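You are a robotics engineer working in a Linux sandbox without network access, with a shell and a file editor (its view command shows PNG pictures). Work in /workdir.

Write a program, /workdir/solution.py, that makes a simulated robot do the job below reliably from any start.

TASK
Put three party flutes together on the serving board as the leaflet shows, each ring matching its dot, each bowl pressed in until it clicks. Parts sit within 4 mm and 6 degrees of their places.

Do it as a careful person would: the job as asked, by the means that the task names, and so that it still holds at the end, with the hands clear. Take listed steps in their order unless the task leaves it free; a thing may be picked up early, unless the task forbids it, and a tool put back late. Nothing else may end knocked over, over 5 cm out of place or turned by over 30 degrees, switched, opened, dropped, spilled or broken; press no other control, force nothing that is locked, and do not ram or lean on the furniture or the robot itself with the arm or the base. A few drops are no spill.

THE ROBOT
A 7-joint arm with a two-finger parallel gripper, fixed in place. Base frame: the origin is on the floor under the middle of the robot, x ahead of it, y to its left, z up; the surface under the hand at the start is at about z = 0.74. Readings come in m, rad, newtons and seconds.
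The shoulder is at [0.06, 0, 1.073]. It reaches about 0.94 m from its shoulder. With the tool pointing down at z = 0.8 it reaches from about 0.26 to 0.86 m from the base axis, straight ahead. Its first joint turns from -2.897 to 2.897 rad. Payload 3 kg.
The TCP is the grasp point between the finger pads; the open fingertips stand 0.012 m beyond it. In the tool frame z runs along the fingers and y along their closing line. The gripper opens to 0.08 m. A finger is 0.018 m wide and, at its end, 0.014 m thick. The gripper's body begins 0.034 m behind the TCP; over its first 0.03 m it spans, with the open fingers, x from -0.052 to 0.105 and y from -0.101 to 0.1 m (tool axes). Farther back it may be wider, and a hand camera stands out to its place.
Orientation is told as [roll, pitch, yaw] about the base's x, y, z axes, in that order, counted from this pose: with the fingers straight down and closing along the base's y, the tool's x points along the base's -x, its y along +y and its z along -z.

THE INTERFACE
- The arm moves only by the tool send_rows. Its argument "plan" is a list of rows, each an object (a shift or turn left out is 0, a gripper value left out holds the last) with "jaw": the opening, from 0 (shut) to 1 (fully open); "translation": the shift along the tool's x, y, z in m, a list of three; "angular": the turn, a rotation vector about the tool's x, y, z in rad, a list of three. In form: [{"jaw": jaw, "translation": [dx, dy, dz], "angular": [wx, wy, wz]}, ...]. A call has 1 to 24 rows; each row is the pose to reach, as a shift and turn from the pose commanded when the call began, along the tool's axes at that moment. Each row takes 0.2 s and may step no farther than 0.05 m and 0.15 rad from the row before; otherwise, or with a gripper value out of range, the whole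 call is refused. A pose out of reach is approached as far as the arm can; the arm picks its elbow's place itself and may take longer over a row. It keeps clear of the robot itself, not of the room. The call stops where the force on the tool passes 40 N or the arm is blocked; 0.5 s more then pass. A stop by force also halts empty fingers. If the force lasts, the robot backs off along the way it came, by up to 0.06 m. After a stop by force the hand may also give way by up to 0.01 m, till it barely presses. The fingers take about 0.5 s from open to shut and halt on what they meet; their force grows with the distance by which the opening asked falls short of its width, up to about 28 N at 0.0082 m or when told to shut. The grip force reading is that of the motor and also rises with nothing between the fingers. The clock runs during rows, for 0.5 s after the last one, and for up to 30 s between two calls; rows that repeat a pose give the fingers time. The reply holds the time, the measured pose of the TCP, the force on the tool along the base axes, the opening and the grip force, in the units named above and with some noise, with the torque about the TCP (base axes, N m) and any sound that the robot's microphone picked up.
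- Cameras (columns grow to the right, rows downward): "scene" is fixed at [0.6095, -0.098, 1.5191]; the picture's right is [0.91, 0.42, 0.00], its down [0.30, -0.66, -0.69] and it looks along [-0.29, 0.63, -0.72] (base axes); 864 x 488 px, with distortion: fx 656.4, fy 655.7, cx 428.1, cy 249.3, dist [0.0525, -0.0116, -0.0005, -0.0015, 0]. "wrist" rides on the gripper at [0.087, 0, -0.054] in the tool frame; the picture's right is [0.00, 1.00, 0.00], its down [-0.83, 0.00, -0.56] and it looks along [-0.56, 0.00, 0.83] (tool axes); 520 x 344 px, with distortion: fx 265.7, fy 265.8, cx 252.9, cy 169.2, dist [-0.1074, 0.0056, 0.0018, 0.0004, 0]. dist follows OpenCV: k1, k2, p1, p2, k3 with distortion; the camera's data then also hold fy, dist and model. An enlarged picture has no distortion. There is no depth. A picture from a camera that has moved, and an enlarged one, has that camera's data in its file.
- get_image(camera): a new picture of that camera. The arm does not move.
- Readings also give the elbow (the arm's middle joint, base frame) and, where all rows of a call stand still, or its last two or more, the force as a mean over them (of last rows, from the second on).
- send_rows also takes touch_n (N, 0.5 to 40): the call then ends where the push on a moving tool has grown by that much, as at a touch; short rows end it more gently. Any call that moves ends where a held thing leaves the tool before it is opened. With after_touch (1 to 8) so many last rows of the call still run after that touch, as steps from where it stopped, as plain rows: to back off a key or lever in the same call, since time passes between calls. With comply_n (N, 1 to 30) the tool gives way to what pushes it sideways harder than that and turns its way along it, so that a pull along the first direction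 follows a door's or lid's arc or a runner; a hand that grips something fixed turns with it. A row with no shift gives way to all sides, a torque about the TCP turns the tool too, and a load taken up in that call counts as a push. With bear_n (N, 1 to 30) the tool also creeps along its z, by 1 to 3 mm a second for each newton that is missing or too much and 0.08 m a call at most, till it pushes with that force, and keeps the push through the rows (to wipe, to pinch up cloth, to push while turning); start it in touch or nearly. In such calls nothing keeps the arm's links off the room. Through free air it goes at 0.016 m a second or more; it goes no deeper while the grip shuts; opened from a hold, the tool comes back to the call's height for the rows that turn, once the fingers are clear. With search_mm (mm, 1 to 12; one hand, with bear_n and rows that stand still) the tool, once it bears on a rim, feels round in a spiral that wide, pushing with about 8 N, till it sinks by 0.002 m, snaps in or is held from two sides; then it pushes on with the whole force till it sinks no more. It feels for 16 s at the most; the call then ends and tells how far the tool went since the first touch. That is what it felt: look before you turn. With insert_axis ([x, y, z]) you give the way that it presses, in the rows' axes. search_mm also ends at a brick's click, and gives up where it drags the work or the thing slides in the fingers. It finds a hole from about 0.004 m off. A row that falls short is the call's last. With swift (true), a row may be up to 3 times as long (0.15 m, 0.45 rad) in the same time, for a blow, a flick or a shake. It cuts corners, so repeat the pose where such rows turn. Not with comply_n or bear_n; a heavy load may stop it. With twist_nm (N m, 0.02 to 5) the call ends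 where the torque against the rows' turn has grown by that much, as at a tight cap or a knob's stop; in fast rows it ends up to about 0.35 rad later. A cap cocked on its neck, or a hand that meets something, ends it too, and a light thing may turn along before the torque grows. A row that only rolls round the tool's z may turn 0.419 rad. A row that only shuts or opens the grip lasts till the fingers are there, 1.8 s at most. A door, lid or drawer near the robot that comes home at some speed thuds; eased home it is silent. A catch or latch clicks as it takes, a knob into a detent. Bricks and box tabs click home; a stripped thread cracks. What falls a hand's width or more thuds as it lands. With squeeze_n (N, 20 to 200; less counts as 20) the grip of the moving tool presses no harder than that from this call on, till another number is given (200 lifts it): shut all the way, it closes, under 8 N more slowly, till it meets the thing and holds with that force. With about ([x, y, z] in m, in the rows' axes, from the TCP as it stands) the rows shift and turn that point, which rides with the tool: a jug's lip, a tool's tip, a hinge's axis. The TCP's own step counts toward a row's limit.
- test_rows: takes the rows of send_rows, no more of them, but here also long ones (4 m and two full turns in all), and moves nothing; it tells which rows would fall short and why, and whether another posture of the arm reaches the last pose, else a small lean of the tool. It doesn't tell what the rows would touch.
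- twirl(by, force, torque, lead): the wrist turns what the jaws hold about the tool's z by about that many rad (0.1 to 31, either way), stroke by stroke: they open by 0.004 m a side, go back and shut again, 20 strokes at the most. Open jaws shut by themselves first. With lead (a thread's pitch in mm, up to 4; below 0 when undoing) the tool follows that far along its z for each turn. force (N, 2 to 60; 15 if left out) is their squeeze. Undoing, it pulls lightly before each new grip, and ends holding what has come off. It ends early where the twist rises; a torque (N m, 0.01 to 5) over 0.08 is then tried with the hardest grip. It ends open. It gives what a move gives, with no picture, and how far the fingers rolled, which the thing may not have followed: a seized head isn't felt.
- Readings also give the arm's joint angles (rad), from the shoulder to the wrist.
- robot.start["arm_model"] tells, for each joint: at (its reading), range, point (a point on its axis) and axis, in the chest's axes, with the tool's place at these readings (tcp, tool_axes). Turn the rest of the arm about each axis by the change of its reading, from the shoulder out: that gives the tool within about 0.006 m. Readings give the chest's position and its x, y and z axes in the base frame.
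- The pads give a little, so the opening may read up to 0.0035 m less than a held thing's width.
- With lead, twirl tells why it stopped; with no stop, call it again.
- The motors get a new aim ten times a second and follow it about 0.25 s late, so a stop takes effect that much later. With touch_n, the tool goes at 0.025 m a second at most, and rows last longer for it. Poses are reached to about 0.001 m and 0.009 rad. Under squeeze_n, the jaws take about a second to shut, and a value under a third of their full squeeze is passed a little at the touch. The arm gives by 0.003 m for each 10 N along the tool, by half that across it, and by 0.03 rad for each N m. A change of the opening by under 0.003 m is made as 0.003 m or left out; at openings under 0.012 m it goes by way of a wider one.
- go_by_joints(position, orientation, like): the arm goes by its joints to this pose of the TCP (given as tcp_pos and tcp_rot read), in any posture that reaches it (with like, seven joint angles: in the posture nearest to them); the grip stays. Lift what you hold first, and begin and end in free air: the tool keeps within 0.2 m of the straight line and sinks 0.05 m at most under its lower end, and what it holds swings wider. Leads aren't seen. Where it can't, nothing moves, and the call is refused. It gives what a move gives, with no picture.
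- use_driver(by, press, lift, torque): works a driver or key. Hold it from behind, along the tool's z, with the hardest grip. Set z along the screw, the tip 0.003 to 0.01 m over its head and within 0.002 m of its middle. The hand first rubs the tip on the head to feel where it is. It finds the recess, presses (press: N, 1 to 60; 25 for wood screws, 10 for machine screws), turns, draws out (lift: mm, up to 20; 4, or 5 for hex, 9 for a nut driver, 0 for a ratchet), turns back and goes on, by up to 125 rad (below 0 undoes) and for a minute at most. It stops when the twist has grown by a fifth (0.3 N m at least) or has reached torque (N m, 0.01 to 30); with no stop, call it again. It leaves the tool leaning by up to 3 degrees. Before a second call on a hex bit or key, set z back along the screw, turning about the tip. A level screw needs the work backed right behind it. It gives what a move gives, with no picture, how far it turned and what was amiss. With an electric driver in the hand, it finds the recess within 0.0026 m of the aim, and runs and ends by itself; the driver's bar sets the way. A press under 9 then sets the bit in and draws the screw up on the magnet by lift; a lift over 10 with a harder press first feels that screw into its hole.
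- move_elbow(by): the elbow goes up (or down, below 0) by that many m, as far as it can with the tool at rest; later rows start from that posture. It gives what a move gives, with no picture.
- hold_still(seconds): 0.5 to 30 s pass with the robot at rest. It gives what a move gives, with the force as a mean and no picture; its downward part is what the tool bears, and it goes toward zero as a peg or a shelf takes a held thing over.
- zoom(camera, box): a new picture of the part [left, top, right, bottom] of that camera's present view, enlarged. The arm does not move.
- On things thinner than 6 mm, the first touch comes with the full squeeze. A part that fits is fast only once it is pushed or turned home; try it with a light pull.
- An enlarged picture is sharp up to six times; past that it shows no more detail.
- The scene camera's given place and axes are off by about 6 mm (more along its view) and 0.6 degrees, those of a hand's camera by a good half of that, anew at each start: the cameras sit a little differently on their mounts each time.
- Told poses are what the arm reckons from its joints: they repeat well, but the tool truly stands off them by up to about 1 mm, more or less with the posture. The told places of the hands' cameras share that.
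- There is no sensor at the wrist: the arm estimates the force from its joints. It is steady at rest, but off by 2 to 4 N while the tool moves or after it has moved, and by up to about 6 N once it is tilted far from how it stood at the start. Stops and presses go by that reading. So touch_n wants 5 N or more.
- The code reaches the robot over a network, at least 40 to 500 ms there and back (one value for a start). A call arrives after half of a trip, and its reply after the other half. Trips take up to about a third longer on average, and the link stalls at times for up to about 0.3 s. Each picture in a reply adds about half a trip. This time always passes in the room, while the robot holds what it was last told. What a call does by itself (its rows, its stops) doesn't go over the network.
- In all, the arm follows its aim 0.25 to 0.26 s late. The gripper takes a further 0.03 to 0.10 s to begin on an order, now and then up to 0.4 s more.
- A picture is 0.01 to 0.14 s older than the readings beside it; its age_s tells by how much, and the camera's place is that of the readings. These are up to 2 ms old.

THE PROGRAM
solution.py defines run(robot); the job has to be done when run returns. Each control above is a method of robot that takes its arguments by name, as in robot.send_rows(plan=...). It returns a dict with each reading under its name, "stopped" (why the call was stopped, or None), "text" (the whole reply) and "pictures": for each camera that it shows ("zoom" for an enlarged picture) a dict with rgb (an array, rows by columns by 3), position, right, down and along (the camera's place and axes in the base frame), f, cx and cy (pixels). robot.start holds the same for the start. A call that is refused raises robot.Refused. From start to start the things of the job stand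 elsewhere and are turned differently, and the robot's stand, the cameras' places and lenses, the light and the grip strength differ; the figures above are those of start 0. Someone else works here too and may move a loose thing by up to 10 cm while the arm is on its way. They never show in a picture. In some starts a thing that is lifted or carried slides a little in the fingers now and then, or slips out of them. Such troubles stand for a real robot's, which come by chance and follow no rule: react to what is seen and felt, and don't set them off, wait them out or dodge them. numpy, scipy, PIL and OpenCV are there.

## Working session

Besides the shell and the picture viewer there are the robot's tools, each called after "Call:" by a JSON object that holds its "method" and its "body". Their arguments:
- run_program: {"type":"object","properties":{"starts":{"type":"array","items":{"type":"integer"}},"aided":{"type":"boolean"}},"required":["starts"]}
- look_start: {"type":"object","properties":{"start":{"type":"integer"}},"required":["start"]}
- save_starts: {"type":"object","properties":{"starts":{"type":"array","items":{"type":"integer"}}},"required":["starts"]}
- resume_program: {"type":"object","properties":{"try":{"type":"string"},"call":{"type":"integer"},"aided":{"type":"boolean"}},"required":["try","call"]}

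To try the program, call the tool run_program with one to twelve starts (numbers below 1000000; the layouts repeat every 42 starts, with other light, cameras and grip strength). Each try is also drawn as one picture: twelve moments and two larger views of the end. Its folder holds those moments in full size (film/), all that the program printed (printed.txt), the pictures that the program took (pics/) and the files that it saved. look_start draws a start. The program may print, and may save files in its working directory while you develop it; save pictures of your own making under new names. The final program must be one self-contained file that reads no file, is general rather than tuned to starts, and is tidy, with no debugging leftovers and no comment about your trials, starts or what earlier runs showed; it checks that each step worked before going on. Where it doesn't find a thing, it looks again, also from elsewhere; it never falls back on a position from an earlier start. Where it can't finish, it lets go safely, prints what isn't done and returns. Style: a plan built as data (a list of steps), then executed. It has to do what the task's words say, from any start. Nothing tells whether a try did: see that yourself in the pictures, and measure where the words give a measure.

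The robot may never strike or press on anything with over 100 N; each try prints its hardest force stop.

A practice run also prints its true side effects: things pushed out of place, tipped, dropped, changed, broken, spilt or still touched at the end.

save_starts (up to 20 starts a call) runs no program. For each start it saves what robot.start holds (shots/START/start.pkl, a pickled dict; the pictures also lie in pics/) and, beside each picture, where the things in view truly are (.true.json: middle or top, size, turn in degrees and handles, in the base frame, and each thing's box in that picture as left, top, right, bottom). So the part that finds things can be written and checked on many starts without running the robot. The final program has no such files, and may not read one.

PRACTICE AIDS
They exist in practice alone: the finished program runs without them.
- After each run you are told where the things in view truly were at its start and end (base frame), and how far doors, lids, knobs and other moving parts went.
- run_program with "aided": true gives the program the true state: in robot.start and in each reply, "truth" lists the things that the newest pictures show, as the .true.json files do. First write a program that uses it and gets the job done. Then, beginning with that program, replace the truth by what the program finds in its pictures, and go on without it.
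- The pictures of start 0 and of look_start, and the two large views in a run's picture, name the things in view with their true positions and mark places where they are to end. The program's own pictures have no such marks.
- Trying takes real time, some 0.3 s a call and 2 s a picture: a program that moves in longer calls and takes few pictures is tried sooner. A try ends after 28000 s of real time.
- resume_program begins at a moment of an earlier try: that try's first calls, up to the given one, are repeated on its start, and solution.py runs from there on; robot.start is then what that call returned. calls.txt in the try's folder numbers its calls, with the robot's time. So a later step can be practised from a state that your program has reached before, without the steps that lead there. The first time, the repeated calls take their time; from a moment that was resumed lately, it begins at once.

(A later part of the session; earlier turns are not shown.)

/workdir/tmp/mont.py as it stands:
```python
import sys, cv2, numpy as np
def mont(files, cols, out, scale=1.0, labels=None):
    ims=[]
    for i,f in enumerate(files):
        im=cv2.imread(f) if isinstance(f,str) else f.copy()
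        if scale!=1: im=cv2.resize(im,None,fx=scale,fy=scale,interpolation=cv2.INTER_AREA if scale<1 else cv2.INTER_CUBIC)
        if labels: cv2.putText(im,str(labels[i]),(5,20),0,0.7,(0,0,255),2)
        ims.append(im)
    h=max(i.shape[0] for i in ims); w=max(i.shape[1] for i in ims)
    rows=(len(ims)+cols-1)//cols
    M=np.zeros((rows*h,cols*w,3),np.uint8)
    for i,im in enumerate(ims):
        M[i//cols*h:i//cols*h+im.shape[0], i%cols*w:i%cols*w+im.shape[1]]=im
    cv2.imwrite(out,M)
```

```bash
cd /workdir && cat src/c_arm.py src/d_room.py
```

```text
# ---------------------------------------------------------------- the arm's model

OPEN = 0.08
LENS = np.array([0.087, 0.0, -0.054])      # the wrist camera in the tool frame
LENS_SLANT = 0.598                         # between the camera's view and the tool's z
POST = np.array([[-0.175, 0.16, 0.7], [-0.175, 0.16, 1.7]])     # on the robot's own stand

# The hand as boxes in the tool frame: the ranges of x, y and z.
HAND = [((-0.025, 0.025), (-0.102, 0.102), (-0.060, -0.034)),
        ((-0.032, 0.032), (-0.104, 0.104), (-0.140, -0.060)),
        ((-0.052, -0.028), (-0.018, 0.018), (-0.082, -0.041)),
        ((0.030, 0.072), (-0.006, 0.006), (-0.100, -0.068)),
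        ((0.070, 0.105), (-0.015, 0.015), (-0.077, -0.040))]
WRIST = np.array([[0, 0, z, 0.048] for z in np.linspace(-0.25, -0.125, 6)])


def hand_boxes(opening):
    boxes = list(HAND)
    for side in (-1, 1):
        for half_width, inner, outer, z in ((0.009, 0, 0.015, (-0.007, 0.012)),
                                            (0.0105, 0.008, 0.027, (-0.034, -0.007))):
            y = (side * (opening / 2 + inner), side * (opening / 2 + outer))
            boxes.append(((-half_width, half_width), y, z))
    return boxes


@lru_cache(maxsize=32)
def hand_skin(opening):
    """Points about a centimetre apart all over the hand, in the tool frame."""
    skin = []
    for box in hand_boxes(opening):
        lines = [np.linspace(a, b, int(abs(b - a) / 0.013) + 2) for a, b in box]
        lattice = np.stack(np.meshgrid(*lines, indexing="ij"), axis=-1)
        on_skin = np.ones(lattice.shape[:3], bool)
        on_skin[1:-1, 1:-1, 1:-1] = False
        skin.append(lattice[on_skin])
    return np.vstack(skin)


def hand_balls(pose, opening, held=None):
    """The hand and what it holds as rows of (x, y, z, radius)."""
    points = np.vstack([hand_skin(round(opening, 3))] + (held.surface(10) if held else []))
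    balls = np.vstack([np.pad(points, ((0, 0), (0, 1))), WRIST])
    return np.column_stack([pose.out(balls[:, :3]), balls[:, 3]])


def turns(axis, angles):
    return Rotation.from_rotvec(np.outer(angles, axis)).as_matrix()


def angle_about(axis, a, b):
    return np.arctan2(np.cross(a, b) @ axis, (a * b).sum(-1) - (a @ axis) * (b @ axis))


def two_turns(first, second, a, b, branch):
    """Angles x and y with turn(x * first) @ turn(y * second) @ a = b, and where they exist."""
    cosine, normal = first @ second, np.cross(first, second)
    u = (b @ first - cosine * (a @ second)) / (1 - cosine ** 2)
    v = (a @ second - cosine * (b @ first)) / (1 - cosine ** 2)
    rest = ((a * a).sum(-1) - u ** 2 - v ** 2 - 2 * u * v * cosine) / (normal @ normal)
    between = np.outer(u, first) + np.outer(v, second) + np.outer(branch * np.sqrt(rest.clip(0)), normal)
    return angle_about(first, between, b), angle_about(second, a, between), rest > 0


class Arm:
    """The arm's kinematics and bulk."""

    def __init__(self, start):
        model = start["arm_model"]
        chest = Pose(np.array(start["chest position"]), np.array(start["chest axes"]).T)
        self.zero = np.array(model["at"])
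        self.low, self.high = np.array(model["range"]).T
        self.low[3] = max(self.low[3], 0.5)        # the elbow is not to be stretched,
        self.high[5] = min(self.high[5], 2.4)      # nor the hand folded onto the forearm
        self.points = chest.out(model["point"])
        self.axes = np.array([unit(chest.axes @ axis) for axis in model["axis"]])
        self.rest = Pose(chest.out(model["tcp"]), turn(turn_vector(chest.axes @ np.array(model["tool_axes"]).T)))
        shoulder, _, upper, elbow, wrist = self.points[:5]
        hinge, along, side = self.axes[3:6]
        self.links = [(2, np.linspace(shoulder, upper, 5)[2:], 0.07),
                      (3, np.linspace(elbow - 0.055 * hinge, elbow + 0.055 * hinge, 2), 0.07),
                      (4, np.linspace(wrist - 0.3 * along, wrist, 7), 0.06),
                      (4, np.linspace(wrist - 0.18 * along, wrist, 5) + 0.075 * side, 0.058)]

    def frames(self, joints):
        """How each link has moved from where the model was told."""
        frames, frame = [], Pose(np.zeros(3), np.eye(3))
        for point, axis, angle in zip(self.points, self.axes, joints - self.zero):
            spin = turn(axis * angle)
            frame = Pose(frame.out(point - spin @ point), frame.axes @ spin)
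            frames.append(frame)
        return frames

    def tool(self, joints):
        last = self.frames(joints)[-1]
        return Pose(last.out(self.rest.place), last.axes @ self.rest.axes)

    def balls(self, joints):
        frames = self.frames(joints)
        return np.vstack([np.column_stack([frames[link].out(centres), np.full(len(centres), radius)])
                          for link, centres, radius in self.links])

    def leeway(self, joints):
        return np.minimum(joints - self.low, self.high - joints)

    def own_gap(self, joints, hand):
        """How far the hand and the forearm keep from the rest of the robot."""
        links, shoulder = self.balls(joints), self.points[0]
        upper = self.frames(joints)[2].out(self.points[2])
        tests = [(np.vstack([hand, links[-9:]]), shoulder - 0.3 * UP, shoulder, 0.13),
                 (hand, shoulder, upper, 0.09),
                 (np.vstack([hand, links]), *POST, 0.04)]
        return min((to_segment(balls[:, :3], a, b) - balls[:, 3]).min() - radius for balls, a, b, radius in tests)

    def postures(self, pose):
        """The joint angles that reach a pose, solved for a sweep of the last joint."""
        sweep = np.linspace(self.low[6], self.high[6], 100) - self.zero[6]
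        d7, wrist_branch, shoulder_branch = (grid.ravel() for grid in np.meshgrid(sweep, (-1, 1), (-1, 1)))
        axes, (shoulder, _, _, elbow, wrist, _, flange) = self.axes, self.points
        whole = pose.axes @ self.rest.axes.T
        six = whole @ turns(axes[6], -d7)
        back = shoulder - pose.place - whole @ (flange - self.rest.place) - six @ (wrist - flange)
        fore, upper = wrist - elbow, shoulder - elbow
        cosine = (fore @ fore + upper @ upper - (back ** 2).sum(1)) / (2 * np.sqrt((fore @ fore) * (upper @ upper)))
        d4 = angle_about(axes[3], fore, upper) - np.arccos(cosine.clip(-1, 1))
        d5, d6, solved = two_turns(axes[4], axes[5], np.einsum("nji,nj->ni", six, back),
                                   turns(axes[3], -d4) @ upper - fore, wrist_branch)
        three = six @ turns(axes[5], -d6) @ turns(axes[4], -d5) @ turns(axes[3], -d4)
        d1, d2, _ = two_turns(axes[0], axes[1], axes[2], three @ axes[2], shoulder_branch)
        d3 = angle_about(axes[2], axes[3], turns(axes[1], -d2) @ turns(axes[0], -d1) @ three @ axes[3])
        middle = (self.low + self.high) / 2
        joints = self.zero + np.column_stack([d1, d2, d3, d4, d5, d6, d7])
        joints = (joints - middle + np.pi) % (2 * np.pi) - np.pi + middle
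        return joints[solved & (np.abs(cosine) < 1) & (self.leeway(joints).min(1) > 0.08)]

    def follow(self, joints, poses):
        """The postures along these poses when the joints move as little as they can, as far as they get."""
        path = []
        for pose in poses:
            for _ in range(8):
                frames = self.frames(joints)
                place = frames[-1].out(self.rest.place)
                miss = np.r_[pose.place - place, turn_vector(pose.axes @ (frames[-1].axes @ self.rest.axes).T)]
                if np.abs(miss).max() < 3e-4:
                    break
                axes = np.array([frame.axes @ axis for frame, axis in zip(frames, self.axes)])
                levers = place - np.array([frame.out(point) for frame, point in zip(frames, self.points)])
                rates = np.hstack([np.cross(axes, levers), axes])
                joints = joints + rates @ np.linalg.solve(rates.T @ rates + 1e-5 * np.eye(6), miss)
            if np.abs(miss).max() >= 3e-4 or self.leeway(joints).min() < 0.03:
                break
            path.append(joints)
        return path


# ---------------------------------------------------------------- what is known of the table

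CELL = 0.01
GRID = np.stack(np.meshgrid(*[np.arange(-1.3, 1.3, CELL)] * 2, [0.0]), axis=-1)[:, :, 0]
CLUTTER_HEIGHT = 0.29                      # taken for all that is not seen to be bare table
REACH = 0.97


class Room:
    """The board, the parts, and where the table is free."""

    def __init__(self, scene):
        self.table = 0.74
        self.scene_camera = scene.camera.place
        self.centre = scene.on_level(scene.centre, self.table)
        self.board = None
        self.loose = []
        self.seated = set()
        self.mistaken = []                 # sightings that a closer look did not bear out
        self.in_scene = set()              # things that the scene camera has shown
        self.bare = np.zeros(GRID.shape[:2], bool)
        self.to_clutter = self.to_brink = np.full(GRID.shape[:2], -1.0)

    @property
    def seats(self):
        return [self.board.seat(*step) for step in sorted(self.seated)]

    def parts(self, sort):
        return [thing for thing in self.loose if thing.sort == sort]

    def missing(self, held):
        known = [thing.sort for thing in self.loose + self.seats + [held] if thing]
        return [sort for sort, count in PARTS.items() if known.count(sort) < count]

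    def remember(self, thing):
        self.loose = [other for other in self.loose if other.sort != thing.sort
                      or np.linalg.norm(other.middle - thing.middle) > 1.6 * thing.shape.radius] + [thing]

    def forget(self, thing):
        self.loose = [other for other in self.loose if other is not thing]

    def plain(self, view):
        """The pixels of a view that show bare table."""
        cells = GRID + self.table * UP
        likely = (np.linalg.norm(cells - self.centre, axis=-1) < 0.5) & (self.bare if self.bare.any() else
                                                                         np.abs(np.linalg.norm(GRID, axis=-1) - 0.62) < 0.15)
        pixels = view.project(cells[likely])
        pixels = pixels[view.shows(pixels)]
        greys = view.sample(view.value, pixels) if len(pixels) > 50 else view.value
        return view.plain(np.percentile(greys, 45))

    def chart(self, view):
        """Add what a view shows of the bare table to the map."""
        cells = GRID + self.table * UP
        count, patches, stats, _ = cv2.connectedComponentsWithStats(self.plain(view) & ~view.hidden, connectivity=4)
        wide = np.r_[False, stats[1:, cv2.CC_STAT_AREA] > 0.02 * patches.size]
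        steep = view.camera.place[2] - self.table > 0.42 * np.linalg.norm(cells - view.camera.place, axis=-1)
        self.bare |= (view.sample(wide[patches].astype(np.uint8), view.project(cells)) > 0.9) & steep

    def measure_room(self):
        """Work out how far each cell is from unknown things, and from those or the table's edge."""
        cells = GRID + self.table * UP
        for thing in self.loose:
            top = thing.at(thing.shape.length) + 1e-6
            nearness = to_segment(GRID.reshape(-1, 3)[:, :2], thing.base[:2], top[:2]).reshape(self.bare.shape)
            self.bare |= nearness < thing.shape.radius + 0.018
        if self.board:
            self.bare |= self.board.distance(cells) < 0.03
        patches, _ = ndimage.label(ndimage.binary_opening(self.bare, iterations=2))
        table = patches == np.bincount(patches.ravel(), minlength=2)[1:].argmax() + 1
        top, fan = np.zeros((2, *table.shape), np.uint8)
        if table.any():
            paint(top, hull(np.argwhere(table)[:, ::-1]))
        paint(fan, hull(np.argwhere(table | (np.linalg.norm(GRID, axis=-1) < 0.45))[:, ::-1]))
        in_front = (fan > 0) & ~ndimage.binary_erosion(top, iterations=3) & ndimage.binary_erosion(fan, iterations=4)
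        clutter = ndimage.binary_opening(~(self.bare | in_front), np.ones((3, 3)), border_value=1)
        distance = ndimage.distance_transform_edt
        self.to_clutter = CELL * (distance(~clutter) - distance(clutter))
        self.to_brink = CELL * distance(~clutter & (top > 0))

    @staticmethod
    def read(chart, points):
        return ndimage.map_coordinates(chart, ((points[:, :2] - GRID[0, 0, :2]) / CELL).T[::-1], order=1, mode="nearest")

    def gaps(self, balls):
        """How much room these balls leave to each obstacle, beyond the least that is needed."""
        points, radii = balls[:, :3], balls[:, 3]
        heights = points[:, 2] - self.table
        gaps = [(heights - radii).min() - 0.001,
                (np.maximum(self.read(self.to_clutter, points), heights - CLUTTER_HEIGHT) - radii).min(),
                (np.linalg.norm(points - self.scene_camera, axis=1) - radii).min() - 0.05]
        if self.board:
            gaps.append((self.board.distance(points) - radii).min() - 0.002)
        for thing in self.loose + self.seats:
            rough = to_segment(points, thing.base, thing.at(thing.shape.length)) - radii - thing.shape.radius
            near = rough < 0.04
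            gaps.append((thing.distance(points[near]) - radii[near]).min() - 0.004 if near.any() else rough.min())
        return np.array(gaps)

    def free_spots(self, near):
        """Roomy places on the table, the best first."""
        cells = GRID[::3, ::3].reshape(-1, 3) + self.table * UP
        room = np.minimum(self.read(self.to_brink, cells), self.board.distance(cells))
        for thing in self.loose:
            room = np.minimum(room, thing.distance(cells))
        cost = (np.linalg.norm((cells - near)[:, :2], axis=1) - 6 * np.minimum(room, 0.15)
                + 2 * np.abs(np.linalg.norm(cells[:, :2], axis=1) - 0.6))
        return [cells[index] for index in np.argsort(cost)[:12:3] if room[index] > 0.05]

    def gone(self, view, things, fixed):
        """Those of the things whose places a view shows empty. The fixed camera may never have shown some."""
        absent = []
        for thing in things:
            presence = view.presence(thing)
            if presence is None:
                continue
            if fixed and presence > 0.65:
                self.in_scene.add(thing)
            if presence < 0.4 and (thing in self.in_scene or not fixed):
                absent.append(thing)
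        return absent

    def suspects(self, view, sort, known):
        """Pixels where a part of this sort may lie on the table or the board, besides the known things."""
        shape = SHAPES[sort[0]]
        ground = self.plain(view)
        if self.board:
            paint(ground, hull(view.project(self.board.corners())), grow=2)
        alike = [thing for thing in known if thing.colour == sort[1] or {thing.colour, sort[1]} == {"red", "pink"}]
        mask = view.mask(sort[1]) & ~view.hidden & ~view.cover(alike, 0.002)
        mask = ndimage.binary_fill_holes(cv2.morphologyEx(mask, cv2.MORPH_CLOSE, disc(1))).astype(np.uint8)
        around = np.array([heading(angle)[:2] for angle in full_circle(24)])
        for pixel, half_width in view.blobs(mask, 2):
            place = view.on_level(pixel, self.table + shape.waist)
            radius = shape.radius * view.scale(place)
            if (0.35 < half_width / radius < 2.2 and np.linalg.norm(place[:2]) < REACH
                    and view.sample(ground, pixel + (1.8 * radius + 3) * around).mean() > 0.25):
                yield pixel

    def detect(self, view, sort, known):
        """The parts of a sort that stand upright on the table in a view."""
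        found = []
        for pixel in self.suspects(view, sort, known):
            if any(outside(view.outlines(thing), pixel[None])[0] < 0 for thing in found):
                continue
            waist = SHAPES[sort[0]].waist
            thing = fit([view], Thing(*sort, view.on_level(pixel, self.table + waist) - waist * UP, UP), STANDING)
            on_board = self.board and self.board.distance(thing.base) < 0.6 * thing.shape.radius
            if view.support(thing) > 0.62 and view.presence(thing) and not on_board and not any(
                    other.sort == sort and np.linalg.norm(other.base - thing.base) < 0.012
                    for other in found + self.mistaken):
                found.append(thing)
        return found

    def observe(self, view, held=None, fixed=False):
        """Bring the list of loose parts up to date with a view; tell whether any of them has moved."""
        gone = self.gone(view, self.loose, fixed)
        self.loose = [thing for thing in self.loose if thing not in gone]
        known = self.seats + [thing for thing in self.loose if not thing.standing] + ([held] if held else [])
        changed = bool(gone)
        for sort in self.missing(held) if fixed else PARTS:
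            for thing in self.detect(view, sort, known + (self.board.dots if self.board else [])):
                new = all(np.linalg.norm(other.base - thing.base) > 0.012 for other in self.parts(sort))
                if new or not fixed:
                    self.remember(thing)
                changed |= new
        return changed
```

```bash
cd /workdir && cat src/e_plan.py src/f_hand.py
```

```text
# ---------------------------------------------------------------- planning moves

LEVELS = (0.045, 0.075, 0.12, 0.19, 0.23, 0.28, 0.34)      # heights of passage over the table


@dataclass
class Option:
    """One way to do something: the pose to arrive at, then those to visit in straight lines."""
    cost: float
    poses: list
    part: Thing = None
    grip: Thing = None


@dataclass
class Route:
    """Up, across and down. The crossing is a list of poses or, where the posture changes, of joint angles."""
    option: Option
    rise: list
    crossing: list
    by_joints: bool
    descent: list


def sight(point, yaw, elevation, distance):
    """The pose from which the wrist camera looks at a point."""
    axes = turn(yaw * UP) @ FINGERS_DOWN @ turn([0, elevation + LENS_SLANT - np.pi / 2, 0])
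    along = axes @ [-np.sin(LENS_SLANT), 0, np.cos(LENS_SLANT)]
    return Pose(point - distance * along - axes @ LENS, axes)


def holding(grip, thing, axes):
    """The pose, turned least from the given axes, in which a thing held as grip stands where thing does."""
    axes = least_turn(axes @ grip.axis, thing.axis) @ axes
    return Pose(thing.base - axes @ grip.base, axes)


def all_round(grip, thing, count):
    axes = least_turn(grip.axis, thing.axis)
    return [holding(grip, thing, turn(spin * thing.axis) @ axes) for spin in full_circle(count)]


def through(poses):
    return [pose for a, b in zip(poses, poses[1:]) for pose in a.line_to(b, 0.03)]


def crowding(gaps):
    return np.exp(-gaps / 0.008).sum() if gaps.min() > 0 else np.inf


class Planner:
    """Chooses among options from one posture of the arm, and finds the way there."""

    def __init__(self, arm, room, joints, opening, held):
        self.arm, self.room, self.joints, self.opening, self.held = arm, room, joints, opening, held

    def gaps(self, path, held=None):
        rows = []
        for joints in path:
            hand = hand_balls(self.arm.tool(joints), self.opening, held)
            links = self.arm.balls(joints) + [0, 0, 0, 0.008]
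            rows.append(np.r_[self.room.gaps(np.vstack([hand, links])), self.arm.own_gap(joints, hand)])
        return np.min(rows, axis=0)

    def strain(self, joints):
        """How awkward postures are, and how far from the present one."""
        return (3 * np.exp(-self.arm.leeway(joints) / 0.15).sum(-1) + 0.12 * joints[..., 2] ** 2
                + np.minimum(joints[..., 1] + 0.3, 0) ** 2 + 0.08 * np.linalg.norm(joints - self.joints, axis=-1))

    def cost_of(self, joints, poses):
        """What it costs to go from a posture straight through poses; infinite if that fails."""
        steps = through([self.arm.tool(joints)] + poses)
        path = self.arm.follow(joints, steps)
        return crowding(self.gaps(path)) + self.strain(np.array(path)).max() if len(path) == len(steps) else np.inf

    def ranked(self, options):
        """Options with a posture for each, the cheapest first; each is worked out only as far as needed."""
        ticket = itertools.count()
        queue = [(option.cost, next(ticket), "hand", option, None) for option in options]
        heapq.heapify(queue)
        while queue:
            cost, _, stage, option, joints = heapq.heappop(queue)
            if cost == np.inf:
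                return
            if stage == "hand":
                gaps = np.min([self.room.gaps(hand_balls(pose, self.opening)) for pose in option.poses], axis=0)
                heapq.heappush(queue, (cost + crowding(gaps), next(ticket), "posture", option, None))
            elif stage == "posture":
                postures, taken = self.arm.postures(option.poses[0]), []
                for joints in postures[np.argsort(self.strain(postures))]:
                    if len(taken) < 5 and all(np.abs(joints - other).max() > 0.35 for other in taken):
                        taken.append(joints)
                        heapq.heappush(queue, (cost + self.strain(joints), next(ticket), "arm", option, joints))
            elif stage == "arm":
                total = option.cost + self.cost_of(joints, option.poses)
                heapq.heappush(queue, (total, next(ticket), "ready", option, joints))
            else:
                yield cost, option, joints

    def climb(self, joints, level):
        """The postures on the way straight up till nothing of the hand is below a level."""
        pose = self.arm.tool(joints)
        balls = hand_balls(pose, self.opening, self.held)
        rise = self.room.table + level - (balls[:, 2] - balls[:, 3]).min()
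        return [joints] + (self.arm.follow(joints, pose.line_to(pose.shifted(rise * UP))) if rise > 0 else [])

    def route(self, option, goal, level):
        tool = self.arm.tool
        rise, top = self.climb(self.joints, level), self.climb(goal, level)[-1]
        sweep = list(np.linspace(rise[-1], top, int(np.abs(top - rise[-1]).max() / 0.09) + 2)[1:])
        crossing = [tool(joints) for joints in sweep]
        natural = self.arm.follow(rise[-1], crossing)
        by_joints = len(natural) < len(sweep) or np.abs(natural[-1] - top).max() > 0.2
        path = sweep if by_joints else natural
        gaps = self.gaps(path, self.held)
        if gaps[:-1].min() < (0.035 if by_joints else 0.018) or gaps[-1] < 0:
            return None
        descent = crossing[-1].line_to(option.poses[0], 0.03)
        down = self.arm.follow(path[-1], descent)
        if (len(down) < len(descent) or self.gaps(down, self.held).min() < 0
                or self.cost_of(down[-1], option.poses) == np.inf):
            return None
        return Route(option, [tool(joints) for joints in rise[1:]], sweep if by_joints else crossing, by_joints, descent)

    def best(self, options, shunned=()):
        """The route to the best option. A load is carried low; the empty hand passes over everything."""
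        for _, option, goal in itertools.islice(self.ranked(options), 25):
            if any(np.abs(goal - other).max() < 0.4 for other in shunned):
                continue
            for level in LEVELS if self.held else LEVELS[3:]:
                route = self.route(option, goal, level)
                if route:
                    return route
        return None


# ---------------------------------------------------------------- working the robot

class Hand:
    """Moves the robot and keeps track of its pose, of what it holds and of what it hears."""

    def __init__(self, robot):
        self.robot, self.arm = robot, Arm(robot.start)
        self.mounts = {"wrist": np.zeros(6), "scene": np.zeros(6)}
        self.held = None                   # the held part in the tool frame
        self.sounds = []
        self.take(robot.start)
        self.aim = self.pose

    def take(self, reply):
        self.pose = Pose(np.array(reply["tcp_pos"]),
                         Rotation.from_euler("xyz", reply["tcp_rot"]).as_matrix() @ FINGERS_DOWN)
        self.joints, self.force = np.array(reply["joint angles"]), np.array(reply["ft_force"])
        self.opening = reply["grip_width"]
        if reply.get("heard"):
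            self.sounds.append(str(reply["heard"]))

    @property
    def load(self):
        """The held part in the base frame."""
        return self.held and self.held.moved(self.pose)

    def view_of(self, picture, camera):
        view = View(picture, self.mounts[camera])
        boxes = [self.pose.out(list(itertools.product(*box))) for box in hand_boxes(self.opening)]
        wrist = np.column_stack([self.pose.out(WRIST[:, :3]), WRIST[:, 3]])
        column = [np.r_[self.arm.points[0] - drop * UP, 0.11] for drop in (0, 0.1, 0.2, 0.3)]
        view.hide(boxes, np.vstack([wrist, self.arm.balls(self.joints), column]))
        return view

    def look(self, camera="wrist", box=None):
        if box is None:
            return self.view_of(self.robot.get_image(camera=camera)["pictures"][camera], camera)
        return self.view_of(self.robot.zoom(camera=camera, box=box)["pictures"]["zoom"], camera)

    def send(self, poses, opening=None, **settings):
        """Go through poses; tell whether the last one was reached without a stop."""
        poses = [pose for a, b in zip([self.aim] + poses, poses) for pose in a.line_to(b, 0.048, 0.145)]
        jaw = {} if opening is None else {"jaw": float(np.clip(opening / OPEN, 0, 1))}
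        for first in range(0, len(poses), 24):
            batch = poses[first:first + 24]
            rows = [{"translation": self.aim.into(pose.place).tolist(),
                     "angular": turn_vector(self.aim.axes.T @ pose.axes).tolist(), **jaw} for pose in batch]
            if not self.arrive(self.robot.send_rows(plan=rows, **settings), batch[-1]):
                return False
        return True

    def arrive(self, reply, goal):
        self.take(reply)
        reached = not reply["stopped"] and "out of reach" not in reply["text"]
        self.aim = goal if reached else self.pose
        if self.held and self.opening < 0.004:
            kind, self.held = self.held.kind, None
            raise Setback(f"the {kind} left the fingers")
        return reached

    def go(self, poses, opening=None):
        if not self.send(poses, opening):
            self.wait()
            raise Setback("the arm was stopped on its way")

    def wait(self):
        self.send([self.aim] * 2)

    def swing(self, path):
        """Follow a path of joint angles, in stretches short enough to be taken directly."""
        for joints in path[::-1][::8][::-1]:
            goal = self.arm.tool(joints)
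            with warnings.catch_warnings():
                warnings.simplefilter("ignore")        # a level tool's roll and yaw are one and the same
                angles = Rotation.from_matrix(goal.axes @ FINGERS_DOWN).as_euler("xyz")
            reply = self.robot.go_by_joints(position=goal.place.tolist(), orientation=angles.tolist(),
                                            like=joints.tolist())
            if not self.arrive(reply, goal) or np.abs(self.joints - joints).max() > 0.5:
                self.wait()
                raise Setback("the arm did not reach its posture")

    def shift(self, by, stride=0.03, **settings):
        return self.send(self.aim.line_to(self.aim.shifted(by), stride), **settings)

    def settle(self, goal, lead=np.zeros(3), within=0.0004):
        """Go to a nearby pose and work off what is left, judged at a point given in the tool frame."""
        for attempt in range(4):
            spin = goal.axes @ self.pose.axes.T if attempt == 0 else np.eye(3)
            now, wanted = self.pose.out(lead), goal.out(lead)
            if attempt and np.linalg.norm(wanted - now) < within:
                return
            self.go(self.aim.line_to(Pose(wanted + spin @ (self.aim.place - now), spin @ self.aim.axes), 0.02))

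    def grip(self, opening):
        self.send([self.aim], opening)

    def release(self, by=0.016):
        self.held = None
        self.grip(self.opening + by)
```

```bash
cd /workdir && cat src/g_job.py
```

```text
# ---------------------------------------------------------------- the job

SIDE_GRIP_HEIGHT = 0.057                   # leaves the hand clear of the table both ways up
STEM_BOX = [128, 0, 378, 200]              # where the wrist camera shows a held bowl's stem
OPENINGS = {"foot": 0.04, "ring": 0.05, "bowl": OPEN}
TOUCH, HARDEST_PRESS = 7, 32
TRIES = 8


def grip_on(part, height, lean):
    """The part in the tool frame, with this height of its axis between the pads."""
    axis = np.array([np.sin(lean), 0, -np.cos(lean)])
    return replace(part, base=0.002 * UP - height * axis, axis=axis)


def grips(part, by_stem=False):
    """The ways to hold a part, each with its cost."""
    leans = (0, 0.25, -0.25, 0.5, -0.45, 0.8, 1.05)
    if part.kind == "foot":
        return [(abs(lean), grip_on(part, 0.023, lean)) for lean in leans]
    if part.kind == "ring":
        return [(abs(lean), grip_on(part, 0.002 + 0.01 * np.cos(lean) + 0.009 * abs(np.sin(lean)), lean))
                for lean in leans]
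    if by_stem:
        return [(abs(lean), grip_on(part, 0.138, lean)) for lean in leans]
    return [(0.0, grip_on(part, SIDE_GRIP_HEIGHT, np.pi / 2))]


def sideways(grip):
    return grip.kind == "bowl" and grip.axis[0] > 0.9


def stand_off(pose, grip):
    """The pose before a grasp from which the wrist camera shows the whole part."""
    return pose.shifted(pose.axes @ [0.025 if sideways(grip) else 0, 0, -0.055])


class Job:
    """The steps of the job."""

    def __init__(self, robot):
        self.hand = Hand(robot)
        pictures = robot.start["pictures"]
        scene = self.hand.view_of(pictures["scene"], "scene") if "scene" in pictures else self.hand.look("scene")
        self.room = Room(scene)
        board = find_board(scene, self.room.table + Board.SIZE[2])
        if board:
            self.room.centre = (self.room.centre + board.frame.place) / 2
        self.clicked = set()
        self.shunned = []                  # postures that the robot refused
        self.board_known = False

    # ---- getting about

    def planner(self, opening):
        return Planner(self.hand.arm, self.room, self.hand.joints, opening, self.hand.held)

    def plan(self, options, opening=None):
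        opening = self.hand.opening + 0.016 if self.hand.held else opening or OPEN
        return self.planner(opening).best(options, self.shunned)

    def cross(self, route):
        self.hand.go(route.rise)
        if not route.by_joints:
            self.hand.go(route.crossing, None if self.hand.held else OPEN)
            return
        try:
            self.hand.swing(route.crossing)
        except self.hand.robot.Refused as refusal:
            self.shunned += self.hand.arm.follow(route.crossing[-1], route.descent)[-1:]
            raise Setback(f"a posture was refused ({refusal})") from refusal

    def look_at(self, point, aside=0.0, elevation=1.25, distance=0.4):
        """A wrist picture of a point from about this direction, or None where the arm finds no such place."""
        options = [Option(abs(yaw) + 2 * abs(tilt) + 5 * abs(step),
                          [sight(point, bearing(point) + aside + yaw, elevation + tilt, distance + step)])
                   for yaw in (0, -0.3, 0.3, -0.7, 0.7) for tilt in (0, -0.2, 0.2, -0.4)
                   for step in (0, -0.05, 0.05, 0.1, 0.17)]
        route = self.plan(options)
        if route is None:
            return None
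        self.cross(route)
        self.hand.go(route.descent + route.descent[-1:], None if self.hand.held else OPEN)
        return self.hand.look()

    # ---- finding things

    def sweep(self):
        """Wrist pictures of the table: the middle of the work first, then farther out and from other sides."""
        middle = bearing(self.room.centre)
        side = 1 if bearing(self.hand.pose.place) > middle else -1
        for angle, reach, aside in ((0.5, 0.66, 0), (0, 0.66, 0), (-0.5, 0.66, 0), (-0.3, 0.75, -0.8),
                                    (-0.3, 0.75, 0.8), (0.3, 0.75, 0.8), (0.3, 0.75, -0.8),
                                    (0.95, 0.7, 0), (0, 0.45, 0), (-0.95, 0.7, 0)):
            view = self.look_at(reach * heading(middle + side * angle) + self.room.table * UP, aside, 1.3, 0.5)
            if view:
                yield view

    def survey(self):
        """Find the board and the parts, map the free table and put the cameras' told places right."""
        room, views = self.room, []
        for view in self.sweep():
            views.append(view)
            room.board = room.board or find_board(view, room.table + Board.SIZE[2])
            room.observe(view)
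            room.chart(view)
            if len(views) >= 3 and room.board and not room.missing(None):
                break
        if not room.board:
            raise Setback("the serving board was not found")
        room.measure_room()
        self.calibrate_wrist()
        self.calibrate_scene()
        self.board_known = True
        for view in views:
            view.remount(self.hand.mounts["wrist"])
            room.observe(view)
        scene = self.hand.look("scene")
        room.observe(scene, fixed=True)
        room.chart(scene)
        room.measure_room()

    def calibrate_wrist(self):
        """Fit the wrist camera's mount, the board and the table's height to views of the dots from all round."""
        room, views, boards = self.room, [], []
        for aside, elevation, distance in ((-1.3, 1.1, 0.36), (0, 0.95, 0.2), (1.4, 1.35, 0.22), (2.8, 1.0, 0.22)):
            view = self.look_at(room.board.frame.place, aside, elevation, distance)
            board = view and find_board(view, room.table + Board.SIZE[2])
            if view:
                room.observe(view)
                room.chart(view)
            if board:
                if boards and np.linalg.norm(board.frame.place - boards[-1].frame.place) > 0.025:
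                    room.board = board
                    raise Setback("the board moved")
                room.board = board
                views.append(view)
                boards.append(board)
        if len(views) < 2:
            raise Setback("the board's dots were not seen from enough sides")

        def build(values):
            self.hand.mounts["wrist"] = values[:6] * np.repeat([0.004, 0.007], 3)
            for view in views:
                view.remount(self.hand.mounts["wrist"])
            return boards[0].nudged(values[6:9] * [0.01, 0.01, 0.001], 0.1 * values[9])

        board = build(adjust(views, lambda values: build(values).dots, 10, (0.02, 0.01, 0.004, 0.002)))
        if np.mean([view.support(dot) for view in views for dot in board.dots]) < 0.75:
            self.hand.mounts["wrist"] = np.zeros(6)
            raise Setback("the views of the board do not agree")
        room.board, room.table = board, board.frame.place[2] - Board.SIZE[2]

    def calibrate_scene(self):
        """Turn the scene camera's told axes so that it shows the things where the wrist camera found them."""
        room, view = self.room, self.hand.look("scene")
        margin, votes = 24, 0
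        for colour in TINTS:
            expected = view.cover([thing for thing in room.loose + room.board.dots if thing.colour == colour])
            seen = np.pad(view.mask(colour), margin).astype(np.float32)
            votes = votes + cv2.matchTemplate(seen, expected.astype(np.float32), cv2.TM_CCORR) / (expected.sum() + 50)
        right, down = (np.array(cv2.minMaxLoc(votes)[3]) - margin) / view.focal
        rough = self.hand.mounts["scene"] + [0, 0, 0, down, -right, 0]

        def build(values):
            self.hand.mounts["scene"] = rough + values * 0.003
            view.remount(self.hand.mounts["scene"])
            return room.loose + room.board.dots

        build(adjust([view], build, 6, (0.006, 0.003)))

    def inspect_board(self):
        """Look at the board from above: where it lies now, and whether all that was put on it still is."""
        room = self.room
        near = (self.look_at(room.board.frame.place, aside, 1.3, 0.36) for aside in (0, 0.9, -0.9))
        for view in itertools.chain(filter(None, near), self.sweep()):
            board = fit_board([view], room.board)
            if sorted(view.support(dot) for dot in board.dots)[1] < 0.6:
                board = find_board(view, room.table + Board.SIZE[2])
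            if not board:
                continue
            far = np.linalg.norm(board.frame.place - room.board.frame.place) > 0.12
            room.board = board
            if far:
                return self.inspect_board()
            room.seated -= {step for step in room.seated if self.unseated(view, step)}
            self.clicked &= room.seated
            room.observe(view, self.hand.load)
            room.measure_room()
            self.board_known = True
            return
        raise Setback("the serving board was not found")

    def unseated(self, view, step):
        """Whether a view shows that a part is not in its place; what is under another part is taken to be."""
        kind, colour = step
        seat = self.room.board.seat(*step)
        above = [thing for thing in self.room.seats + [self.hand.load]
                 if thing and thing.colour != seat.colour and thing.middle[2] > seat.middle[2]]
        whole = view.cover([seat])
        shown = (whole & ~view.hidden & ~view.cover(above, 0.002)) > 0
        return shown.sum() > 0.4 * whole.sum() > 20 and view.mask(seat.colour)[shown].mean() < 0.2

    def examine(self, sort, place):
        """Find a part that may lie anyhow near a place, from two sides."""
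        room, views, rays = self.room, [], []
        known = room.loose + room.seats + room.board.dots
        for aside in (0.9, -0.9, 0.0):
            view = self.look_at(place, aside, 1.05, 0.3) if len(views) < 2 else None
            pixels = list(room.suspects(view, sort, known)) if view else []
            if pixels:
                views.append(view)
                rays.append(unit(view.rays(min(pixels, key=lambda p: np.linalg.norm(p - view.project(place))))))
        if len(views) < 2:
            return None
        across = [np.eye(3) - np.outer(ray, ray) for ray in rays]
        middle = np.linalg.lstsq(sum(across), sum(a @ view.camera.place for a, view in zip(across, views)), rcond=None)[0]
        axes = [UP, -UP] + [np.cos(rise) * heading(angle) + np.sin(rise) * UP
                            for rise in (-0.6, 0, 0.5, 1.0) for angle in full_circle(20)]
        guesses = [Thing(*sort, middle - SHAPES[sort[0]].waist * axis, axis) for axis in axes]

        def overlap(thing):
            return sum((2.0 * view.mask(thing.colour)[view.cover([thing]) > view.hidden] - 1).sum() for view in views)

        def support(thing):
            return np.mean([view.support(thing) for view in views])

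        thing = max((fit(views, guess, ANYHOW, reaches=(0.02, 0.01, 0.005, 0.002))
                     for guess in sorted(guesses, key=overlap)[-6:]), key=support)
        if thing.kind == "ring" and thing.axis[2] < 0:
            thing = replace(thing, base=thing.at(thing.shape.length), axis=-thing.axis)
        lowest = np.vstack(thing.surface(16))[:, 2].min() - room.table
        return thing if support(thing) > 0.45 and -0.008 < lowest < 0.05 else None

    def search(self, sorts):
        """Look for missing parts: first around the hand, then all over the table."""
        room, tried = self.room, []
        below = np.r_[self.hand.pose.place[:2], room.table]
        for view in itertools.chain(filter(None, [self.look_at(below, 0, 1.3, 0.45)]), self.sweep()):
            room.observe(view)
            for sort in sorts:
                pixels = room.suspects(view, sort, room.loose + room.seats + room.board.dots)
                for place in [view.on_level(pixel, room.table + 0.02) for pixel in pixels]:
                    fresh = all(other != sort or np.linalg.norm(place - spot) > 0.04 for other, spot in tried)
                    if fresh and sort in room.missing(None):
                        tried.append((sort, place))
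                        thing = self.examine(sort, place)
                        if thing:
                            room.remember(thing)
            if not set(sorts) & set(room.missing(None)):
                break
        else:
            room.mistaken.clear()
        room.measure_room()

    def watch(self, wrist=True):
        """Take note of anything that has been moved; tell whether there is."""
        room, scene = self.room, self.hand.look("scene")
        changed = room.observe(scene, self.hand.load, fixed=True)
        if room.gone(scene, room.board.dots, fixed=True):
            room.in_scene -= set(room.board.dots)
            self.board_known = False
            raise Setback("the board seems to have moved")
        if wrist:
            changed |= room.observe(self.hand.look(), self.hand.load)
        return changed

    # ---- picking up and putting down

    def pick(self, parts, by_stem=False):
        """Take up the handiest of these parts; tell whether any could be got at."""
        hand, room = self.hand, self.room
        options = [Option(cost + 0.4 * (1 + pose.axes[2, 2]), [stand_off(pose, grip), pose], part, grip)
                   for part in parts for cost, grip in grips(part, by_stem)
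                   for pose in all_round(grip, part, 48 if sideways(grip) else 24)]
        opening = OPENINGS["foot" if by_stem else parts[0].kind]
        route = self.plan(options, opening)
        if route is None:
            return False
        part, grip = route.option.part, route.option.grip
        self.cross(route)
        if self.watch():
            raise Setback("something has been moved")
        hand.go(route.descent + route.descent[-1:], opening)
        view = hand.look()
        seen = fit([view], part, STANDING if part.axis[2] == 1 else LYING)
        room.remember(seen)
        if view.support(seen) < 0.5:
            room.forget(seen)
            if (view.presence(part) or 0) > 0.5:
                room.mistaken.append(part)
            raise Setback(f"the {part.kind} is not as it was seen")
        goal = holding(grip, seen, route.option.poses[-1].axes)
        if np.linalg.norm(seen.middle - part.middle) > 0.008:
            raise Setback(f"the {part.kind} is not where it was seen")
        hand.go(hand.aim.line_to(goal.shifted(0.004 * UP), 0.02))
        hand.settle(goal, within=0.0007)
        hand.grip(0.0)
        room.forget(seen)
        if hand.opening < 0.006:
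            raise Setback(f"the fingers missed the {part.kind}")
        hand.held = replace(seen.moved(hand.pose.inverse()), axis=grip.axis)
        hand.held.base[1] = 0
        return True

    def fetch(self, sort):
        room = self.room
        if not room.parts(sort):
            self.search([sort])
        parts = room.parts(sort)
        if not parts:
            raise Setback(f"no {sort[1]} {sort[0]} was found")
        if self.pick(parts):
            return
        bowls = [thing for thing in room.parts(("bowl", "pink")) if thing.standing]
        bowls.sort(key=lambda bowl: min(np.linalg.norm(bowl.base - part.base) for part in parts))
        if not any(self.pick([bowl], by_stem=True) for bowl in bowls):
            raise Setback(f"the {sort[0]} cannot be got at")
        self.put_aside()
        raise Setback(f"a bowl had to be moved to get at the {sort[0]}")

    def check_grip(self):
        """See how the part sits in the fingers now."""
        hand = self.hand
        view, load = hand.look(), hand.load
        best = fit([view], load, IN_HAND, hand.pose.axes)
        for slide, tilt in itertools.product((0.012, -0.012, 0), (0, 0.25, -0.25)):
            if view.support(best) > 0.7:
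                break
            spin = turn(tilt * hand.pose.axes[:, 1])
            guess = load.moved(Pose(hand.pose.place - spin @ hand.pose.place + slide * load.axis, spin))
            best = max(best, fit([view], guess, IN_HAND, hand.pose.axes), key=view.support)
        if view.support(best) < 0.4:
            return
        if sideways(hand.held):
            best = fit([view, hand.look(box=STEM_BOX)], best, IN_HAND, hand.pose.axes, (0.003, 0.0015))
        seen = best.moved(hand.pose.inverse())
        if angle_between(seen.axis, hand.held.axis) < 0.06:
            lead = seen.shape.length - 0.02 if sideways(seen) else 0
            seen = replace(seen, base=seen.at(lead) - lead * hand.held.axis, axis=hand.held.axis)
        hand.held = seen

    def carry(self, seat, hover):
        """Bring the held part to hover over its seat, lined up with it."""
        hand = self.hand

        def visit(pose):
            away = [pose.shifted(0.01 * UP - 0.06 * pose.axes[:, 2])] if sideways(hand.held) else []
            return [pose.shifted((hover + 0.015) * UP), pose] + away

        for _ in range(3):
            route = self.plan([Option(0.0, visit(pose)) for pose in all_round(hand.held, seat, 48)])
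            if route is None:
                return False
            self.cross(route)
            if self.watch(wrist=False):
                continue
            hand.go(route.descent + route.descent[-1:])
            self.check_grip()
            pose = holding(hand.held, seat, hand.pose.axes)
            if self.planner(hand.opening + 0.016).cost_of(hand.joints, visit(pose)) < np.inf:
                lowest = hand.held.base if seat.standing else hand.held.at(seat.shape.length)
                hand.settle(pose.shifted(hover * UP), lowest)
                return True
        return False

    def lower(self, seat, beyond):
        """Lower the held part onto its seat till it touches; return how far above the seat it ends."""
        hand = self.hand
        hand.shift((seat.base[2] - hand.load.base[2] - beyond) * UP, 0.003, touch_n=TOUCH)
        return hand.load.base[2] - seat.base[2]

    def let_go(self):
        """Open the fingers and draw back to where the wrist camera shows the part."""
        hand = self.hand
        level = sideways(hand.held)
        hand.release()
        hand.shift(-0.06 * hand.pose.axes[:, 2] + (0.01 if level else 0) * UP, 0.02)

    def put_aside(self):
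        """Stand the held part on a free spot of the table."""
        hand = self.hand
        for spot in self.room.free_spots(hand.pose.place):
            for lift in (0.0, 0.008):
                seat = replace(hand.held, base=spot + lift * UP, axis=UP)
                if self.carry(seat, 0.006):
                    self.lower(seat, 0.0 if lift else 0.002)
                    self.let_go()
                    self.room.remember(replace(seat, base=spot))
                    return
        raise Setback(f"there is no place to put the {hand.held.kind} down")

    # ---- assembling

    def insert(self, step):
        """Put the held part into its place, and try again where it lands on an edge."""
        hand, (kind, _) = self.hand, step
        seat = self.room.board.seat(*step)
        depth = {"foot": Board.RECESS_DEPTH, "ring": SHAPES["foot"].length - RING_REST, "bowl": PIN_LENGTH}[kind]
        for ahead, aside in ((0, 0), (0, 0), (1, 0), (-1, 0), (0, 1), (0, -1), (2, 0), (-2, 0)):
            across = hand.pose.axes[:, 1]
            target = replace(seat, base=seat.base + 0.0025 * (ahead * np.cross(across, UP) + aside * across))
            if not self.carry(target, depth + 0.004):
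                break
            hand.sounds.clear()
            if self.lower(seat, 0.0 if kind == "ring" else 0.001) < min(0.5 * depth, 0.006):
                return
            hand.shift(0.015 * UP)
        self.put_aside()
        self.board_known = False
        raise Setback(f"the {kind} did not go into its place")

    def press(self, travel):
        """Push down in small steps till a click is heard, the force is spent or the way is used up; then ease off."""
        hand = self.hand
        floor, strongest = hand.pose.place[2] - travel, hand.force[2]
        for _ in range(14):
            if hand.sounds or hand.force[2] > HARDEST_PRESS or hand.pose.place[2] < floor:
                break
            hand.shift(-0.0015 * UP)
        clicked = any(word in sound for sound in hand.sounds for word in ("snap", "click"))
        hand.shift(max(hand.pose.place[2] - hand.aim.place[2], 0) * UP)
        return clicked

    def fit_part(self, kind, colour):
        """Put a foot, a ring or a bowl in its place at the dot of this colour."""
        hand, room, step = self.hand, self.room, (kind, colour)
        seat = room.board.seat(*step)
        if hand.held and (hand.held.sort != seat.sort or kind == "bowl" and not sideways(hand.held)):
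            self.put_aside()
        if not hand.held:
            self.fetch(seat.sort)
        self.insert(step)
        if kind == "bowl" and self.press(hand.load.base[2] - seat.base[2] + 0.002):
            self.clicked.add(step)
        room.seated.add(step)
        self.let_go()
        view = hand.look()
        seen = fit([view], seat, ANYHOW)
        print(step, seen.base - seat.base, seen.axis, view.support(seen))
        if view.support(seen) < 0.4 or np.linalg.norm(seen.middle - seat.middle) > 0.006:
            room.seated.discard(step)
            self.clicked.discard(step)
            raise Setback(f"the {kind} does not sit in its place")

    def press_home(self, colour):
        """Press a bowl that has not clicked yet by its rim, from above."""
        hand, room, step = self.hand, self.room, ("bowl", colour)
        rim = room.board.seat(*step).base
        opening = 2 * SHAPES["bowl"].radius - 0.017
        route = self.plan([Option(0.0, [Pose(rim + 0.024 * UP, turn(yaw * UP) @ FINGERS_DOWN)])
                           for yaw in full_circle(24)], opening)
        if route is None:
            raise Setback("the bowl's rim cannot be got at")
        self.cross(route)
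        hand.go(route.descent, opening)
        hand.settle(route.option.poses[0])
        hand.sounds.clear()
        hand.shift(-0.016 * UP, 0.002, touch_n=TOUCH)
        if self.press(0.008):
            self.clicked.add(step)
        hand.shift(0.04 * UP)
        if step not in self.clicked:
            self.board_known = False
            raise Setback("the bowl did not click")

    def stand_clear(self):
        """Put down what is still held and lift the hand clear of everything."""
        hand = self.hand
        if hand.held:
            try:
                self.put_aside()
            except Setback:
                if hand.held:
                    hand.shift((self.room.table - hand.pose.place[2]) * UP, 0.005, touch_n=TOUCH)
                    hand.release()
        rise = self.planner(hand.opening).climb(hand.joints, LEVELS[-2])
        hand.send([hand.arm.tool(joints) for joints in rise[1:]])


@dataclass(frozen=True)
class Step:
    """A line of the plan: what to do, how to tell that it is done, and the flute that it belongs to."""
    name: str
    do: Callable
    done: Callable
    flute: str = None


def build_plan(job):
    room = job.room
    order = sorted(room.board.colours, key=lambda colour: -np.linalg.norm(room.board.spot(colour, 0)[:2]))
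    order = room.board.colours if order.index(room.board.colours[0]) < order.index(room.board.colours[2]) else room.board.colours[::-1]
    plan = []
    for kind, colour in itertools.product(("foot", "ring", "bowl"), order):
        step = (kind, colour)
        plan.append(Step(f"put the {kind} at the {colour} dot", partial(job.fit_part, *step),
                         lambda step=step: step in room.seated, colour))
        if kind == "bowl":
            plan.append(Step(f"press the bowl at the {colour} dot till it clicks", partial(job.press_home, colour),
                             lambda step=step: step in job.clicked, colour))
    return plan


def execute(job, plan):
    """Always work on the first step that is not done; return those that are left."""
    setbacks = Counter()
    while True:
        left = [step for step in plan if not step.done()]
        hopeless = {step.flute for step in left if setbacks[step] >= TRIES}
        step = next((step for step in left if step.flute not in hopeless), None)
        if step is None or None in hopeless:
            return left
        try:
            step.do()
        except (Setback, job.hand.robot.Refused) as reason:
            setbacks[step] += 1
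            print(f"{step.name}: {reason}")


def run(robot):
    job = Job(robot)
    left = execute(job, [Step("find the board and the parts", job.survey, lambda: job.board_known)])
    if not left:
        plan = [Step("look the board over", job.inspect_board, lambda: job.board_known)] + build_plan(job)
        left = execute(job, plan)
    job.stand_clear()
    print("Not done: " + "; ".join(step.name for step in left) if left else "The three flutes are put together.")
```

```bash
cd /workdir && cat tmp/t3.py dev/dbg.py tmp/sub.py; ls runs; ls runs/011_start2; tail -60 solution.py
```

```text
exec(open('dev/dbg.py').read())
ims=[]
for s in (2,7,12,30,6,9):
    L=pickle.load(open(f'runs/011_start{s}/log.pkl','rb'))
    class R: start=L[0]['state']
    h=Hand(R); room=None; t=time.time()
    for P in L:
        h.take(P['state']); v=h.view_of(P,P['cam'])
        if room is None: room=Room(v); sc=v; continue
        room.board=room.board or find_board(v,0.758); room.observe(v); room.chart(v)
    room.chart(sc); room.measure_room()
    print(s,'%.1fs'%(time.time()-t),room.missing(None),[(x.kind,*x.base[:2].round(3).tolist()) for x in room.loose])
    im=np.zeros((*room.bare.shape,3),np.uint8); im[room.to_clutter>0]=(90,60,60); im[room.bare]=150
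    for x in room.loose: cv2.circle(im,tuple(((x.base[:2]+1.3)/CELL).round().astype(int).tolist()),2,{'foot':(0,200,255),'ring':(255,0,0),'bowl':(0,0,255)}[x.kind],-1)
    paint(im,hull((room.board.corners()[:,:2]+1.3)/CELL),(255,255,255))
    ims.append(cv2.resize(im[::-1][:220,70:],None,fx=2,fy=2,interpolation=cv2.INTER_NEAREST))
mont(ims,3,'tmp/m1.png')
import sys,pickle,json,glob,time,os
sys.path.insert(0,'/workdir/tmp')
from mont import mont
exec(compile(''.join(open(f).read() for f in sorted(glob.glob('/workdir/src/*.py'))),'sol','exec'))
np.set_printoptions(precision=4,suppress=True,linewidth=200)
def pose_of(r): return Pose(np.array(r['tcp_pos']),Rotation.from_euler('xyz',r['tcp_rot']).as_matrix()@FINGERS_DOWN)
def mkview(P,mount,pose,w):
    v=View(P,mount); v.hide([pose.out(list(itertools.product(*b))) for b in hand_boxes(w)],[]); return v
def draw(v,things,up=1):
    im=(np.clip(v.rgb,0,1)[...,::-1]*255).astype(np.uint8); im[v.hidden>0]//=2
    im=cv2.resize(im,None,fx=up,fy=up,interpolation=cv2.INTER_CUBIC)
    for t in things:
        for p in v.rim(t,300)[0]: cv2.circle(im,tuple(np.round((p+.5)*up-.5).clip(-9999,9999).astype(int).tolist()),0,(255,0,0),-1)
        for p in v.edges(t,0.003)[0]: cv2.circle(im,tuple(np.round((p+.5)*up-.5).astype(int).tolist()),0 if up<2 else 1,(0,255,0),-1)
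    return im
def sub(f,a,b):
    import glob
    f=glob.glob(f'/workdir/src/{f}*.py')[0]
    s=open(f).read(); assert s.count(a)==1,(f,a,s.count(a)); open(f,'w').write(s.replace(a,b))
def between(f,a,z,b):
    import glob
    f=glob.glob(f'/workdir/src/{f}*.py')[0]
    s=open(f).read(); assert s.count(a)==1,(f,a,s.count(a)); i=s.index(a); j=s.index(z,i+1); open(f,'w').write(s[:i]+b+s[j:])
002_start0
004_start1
006_start16
007_start1
008_start16
009_start5
010_start5
011_start12
011_start2
011_start30
011_start6
011_start7
011_start9
calls.txt
film
film.png
log.pkl
pics
printed.txt
solution.py

    def postures(self, pose):
        """The joint angles that reach a pose, solved for a sweep of the last joint."""
        sweep = np.linspace(self.low[6], self.high[6], 100) - self.zero[6]
        d7, wrist_branch, shoulder_branch = (grid.ravel() for grid in np.meshgrid(sweep, (-1, 1), (-1, 1)))
        axes, (shoulder, _, _, elbow, wrist, _, flange) = self.axes, self.points
        whole = pose.axes @ self.rest.axes.T
        six = whole @ turns(axes[6], -d7)
        back = shoulder - pose.place - whole @ (flange - self.rest.place) - six @ (wrist - flange)
        fore, upper = wrist - elbow, shoulder - elbow
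        cosine = (fore @ fore + upper @ upper - (back ** 2).sum(1)) / (2 * np.sqrt((fore @ fore) * (upper @ upper)))
        d4 = angle_about(axes[3], fore, upper) - np.arccos(cosine.clip(-1, 1))
        d5, d6, solved = two_turns(axes[4], axes[5], np.einsum("nji,nj->ni", six, back),
                                   turns(axes[3], -d4) @ upper - fore, wrist_branch)
        three = six @ turns(axes[5], -d6) @ turns(axes[4], -d5) @ turns(axes[3], -d4)
        d1, d2, _ = two_turns(axes[0], axes[1], axes[2], three @ axes[2], shoulder_branch)
        d3 = angle_about(axes[2], axes[3], turns(axes[1], -d2) @ turns(axes[0], -d1) @ three @ axes[3])
        middle = (self.low + self.high) / 2
        joints = self.zero + np.column_stack([d1, d2, d3, d4, d5, d6, d7])
        joints = (joints - middle + np.pi) % (2 * np.pi) - np.pi + middle
        return joints[solved & (np.abs(cosine) < 1) & (self.leeway(joints).min(1) > 0.08)]

    def follow(self, joints, poses):
        """The postures along these poses when the joints move as little as they can, or None."""
        path = []
        for pose in poses:
            for _ in range(8):
                frames = self.frames(joints)
                place = frames[-1].out(self.rest.place)
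                miss = np.r_[pose.place - place, turn_vector(pose.axes @ (frames[-1].axes @ self.rest.axes).T)]
                if np.abs(miss).max() < 3e-4:
                    break
                axes = np.array([frame.axes @ axis for frame, axis in zip(frames, self.axes)])
                levers = place - np.array([frame.out(point) for frame, point in zip(frames, self.points)])
                rates = np.hstack([np.cross(axes, levers), axes])
                joints = joints + rates @ np.linalg.solve(rates.T @ rates + 1e-5 * np.eye(6), miss)
            else:
                return None
            if self.leeway(joints).min() < 0.03:
                return None
            path.append(joints)
        return path


def sight(point, yaw, elevation, distance):
    axes = turn(yaw * UP) @ FINGERS_DOWN @ turn([0, elevation + LENS_SLANT - np.pi / 2, 0])
    along = axes @ [-np.sin(LENS_SLANT), 0, np.cos(LENS_SLANT)]
    return Pose(point - distance * along - axes @ LENS, axes)
def run(robot):
    import pickle
    arm=Arm(robot.start); r=robot.start; log=[]
    P=r['pictures']['scene']; c=P['position']+P['along']*(0.74-P['position'][2])/P['along'][2]; b=bearing(c)
    log.append(dict(P,cam='scene',state={k:v for k,v in r.items() if k!='pictures'}))
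    for a in (b+0.55,b,b-0.55):
        now=Pose(np.array(r['tcp_pos']),Rotation.from_euler('xyz',r['tcp_rot']).as_matrix()@FINGERS_DOWN)
        up=now.shifted(UP*max(0,1.12-now.place[2]))
        poses=now.line_to(up)+up.line_to(sight(0.62*heading(a)+0.74*UP,a,1.3,0.5),0.048,0.145)
        r=robot.send_rows(plan=[{'translation':now.into(p.place).tolist(),'angular':turn_vector(now.axes.T@p.axes).tolist()} for p in poses[:24]])
        log.append(dict(robot.get_image(camera='wrist')['pictures']['wrist'],cam='wrist',state=r))
    pickle.dump(log,open('log.pkl','wb'))
```

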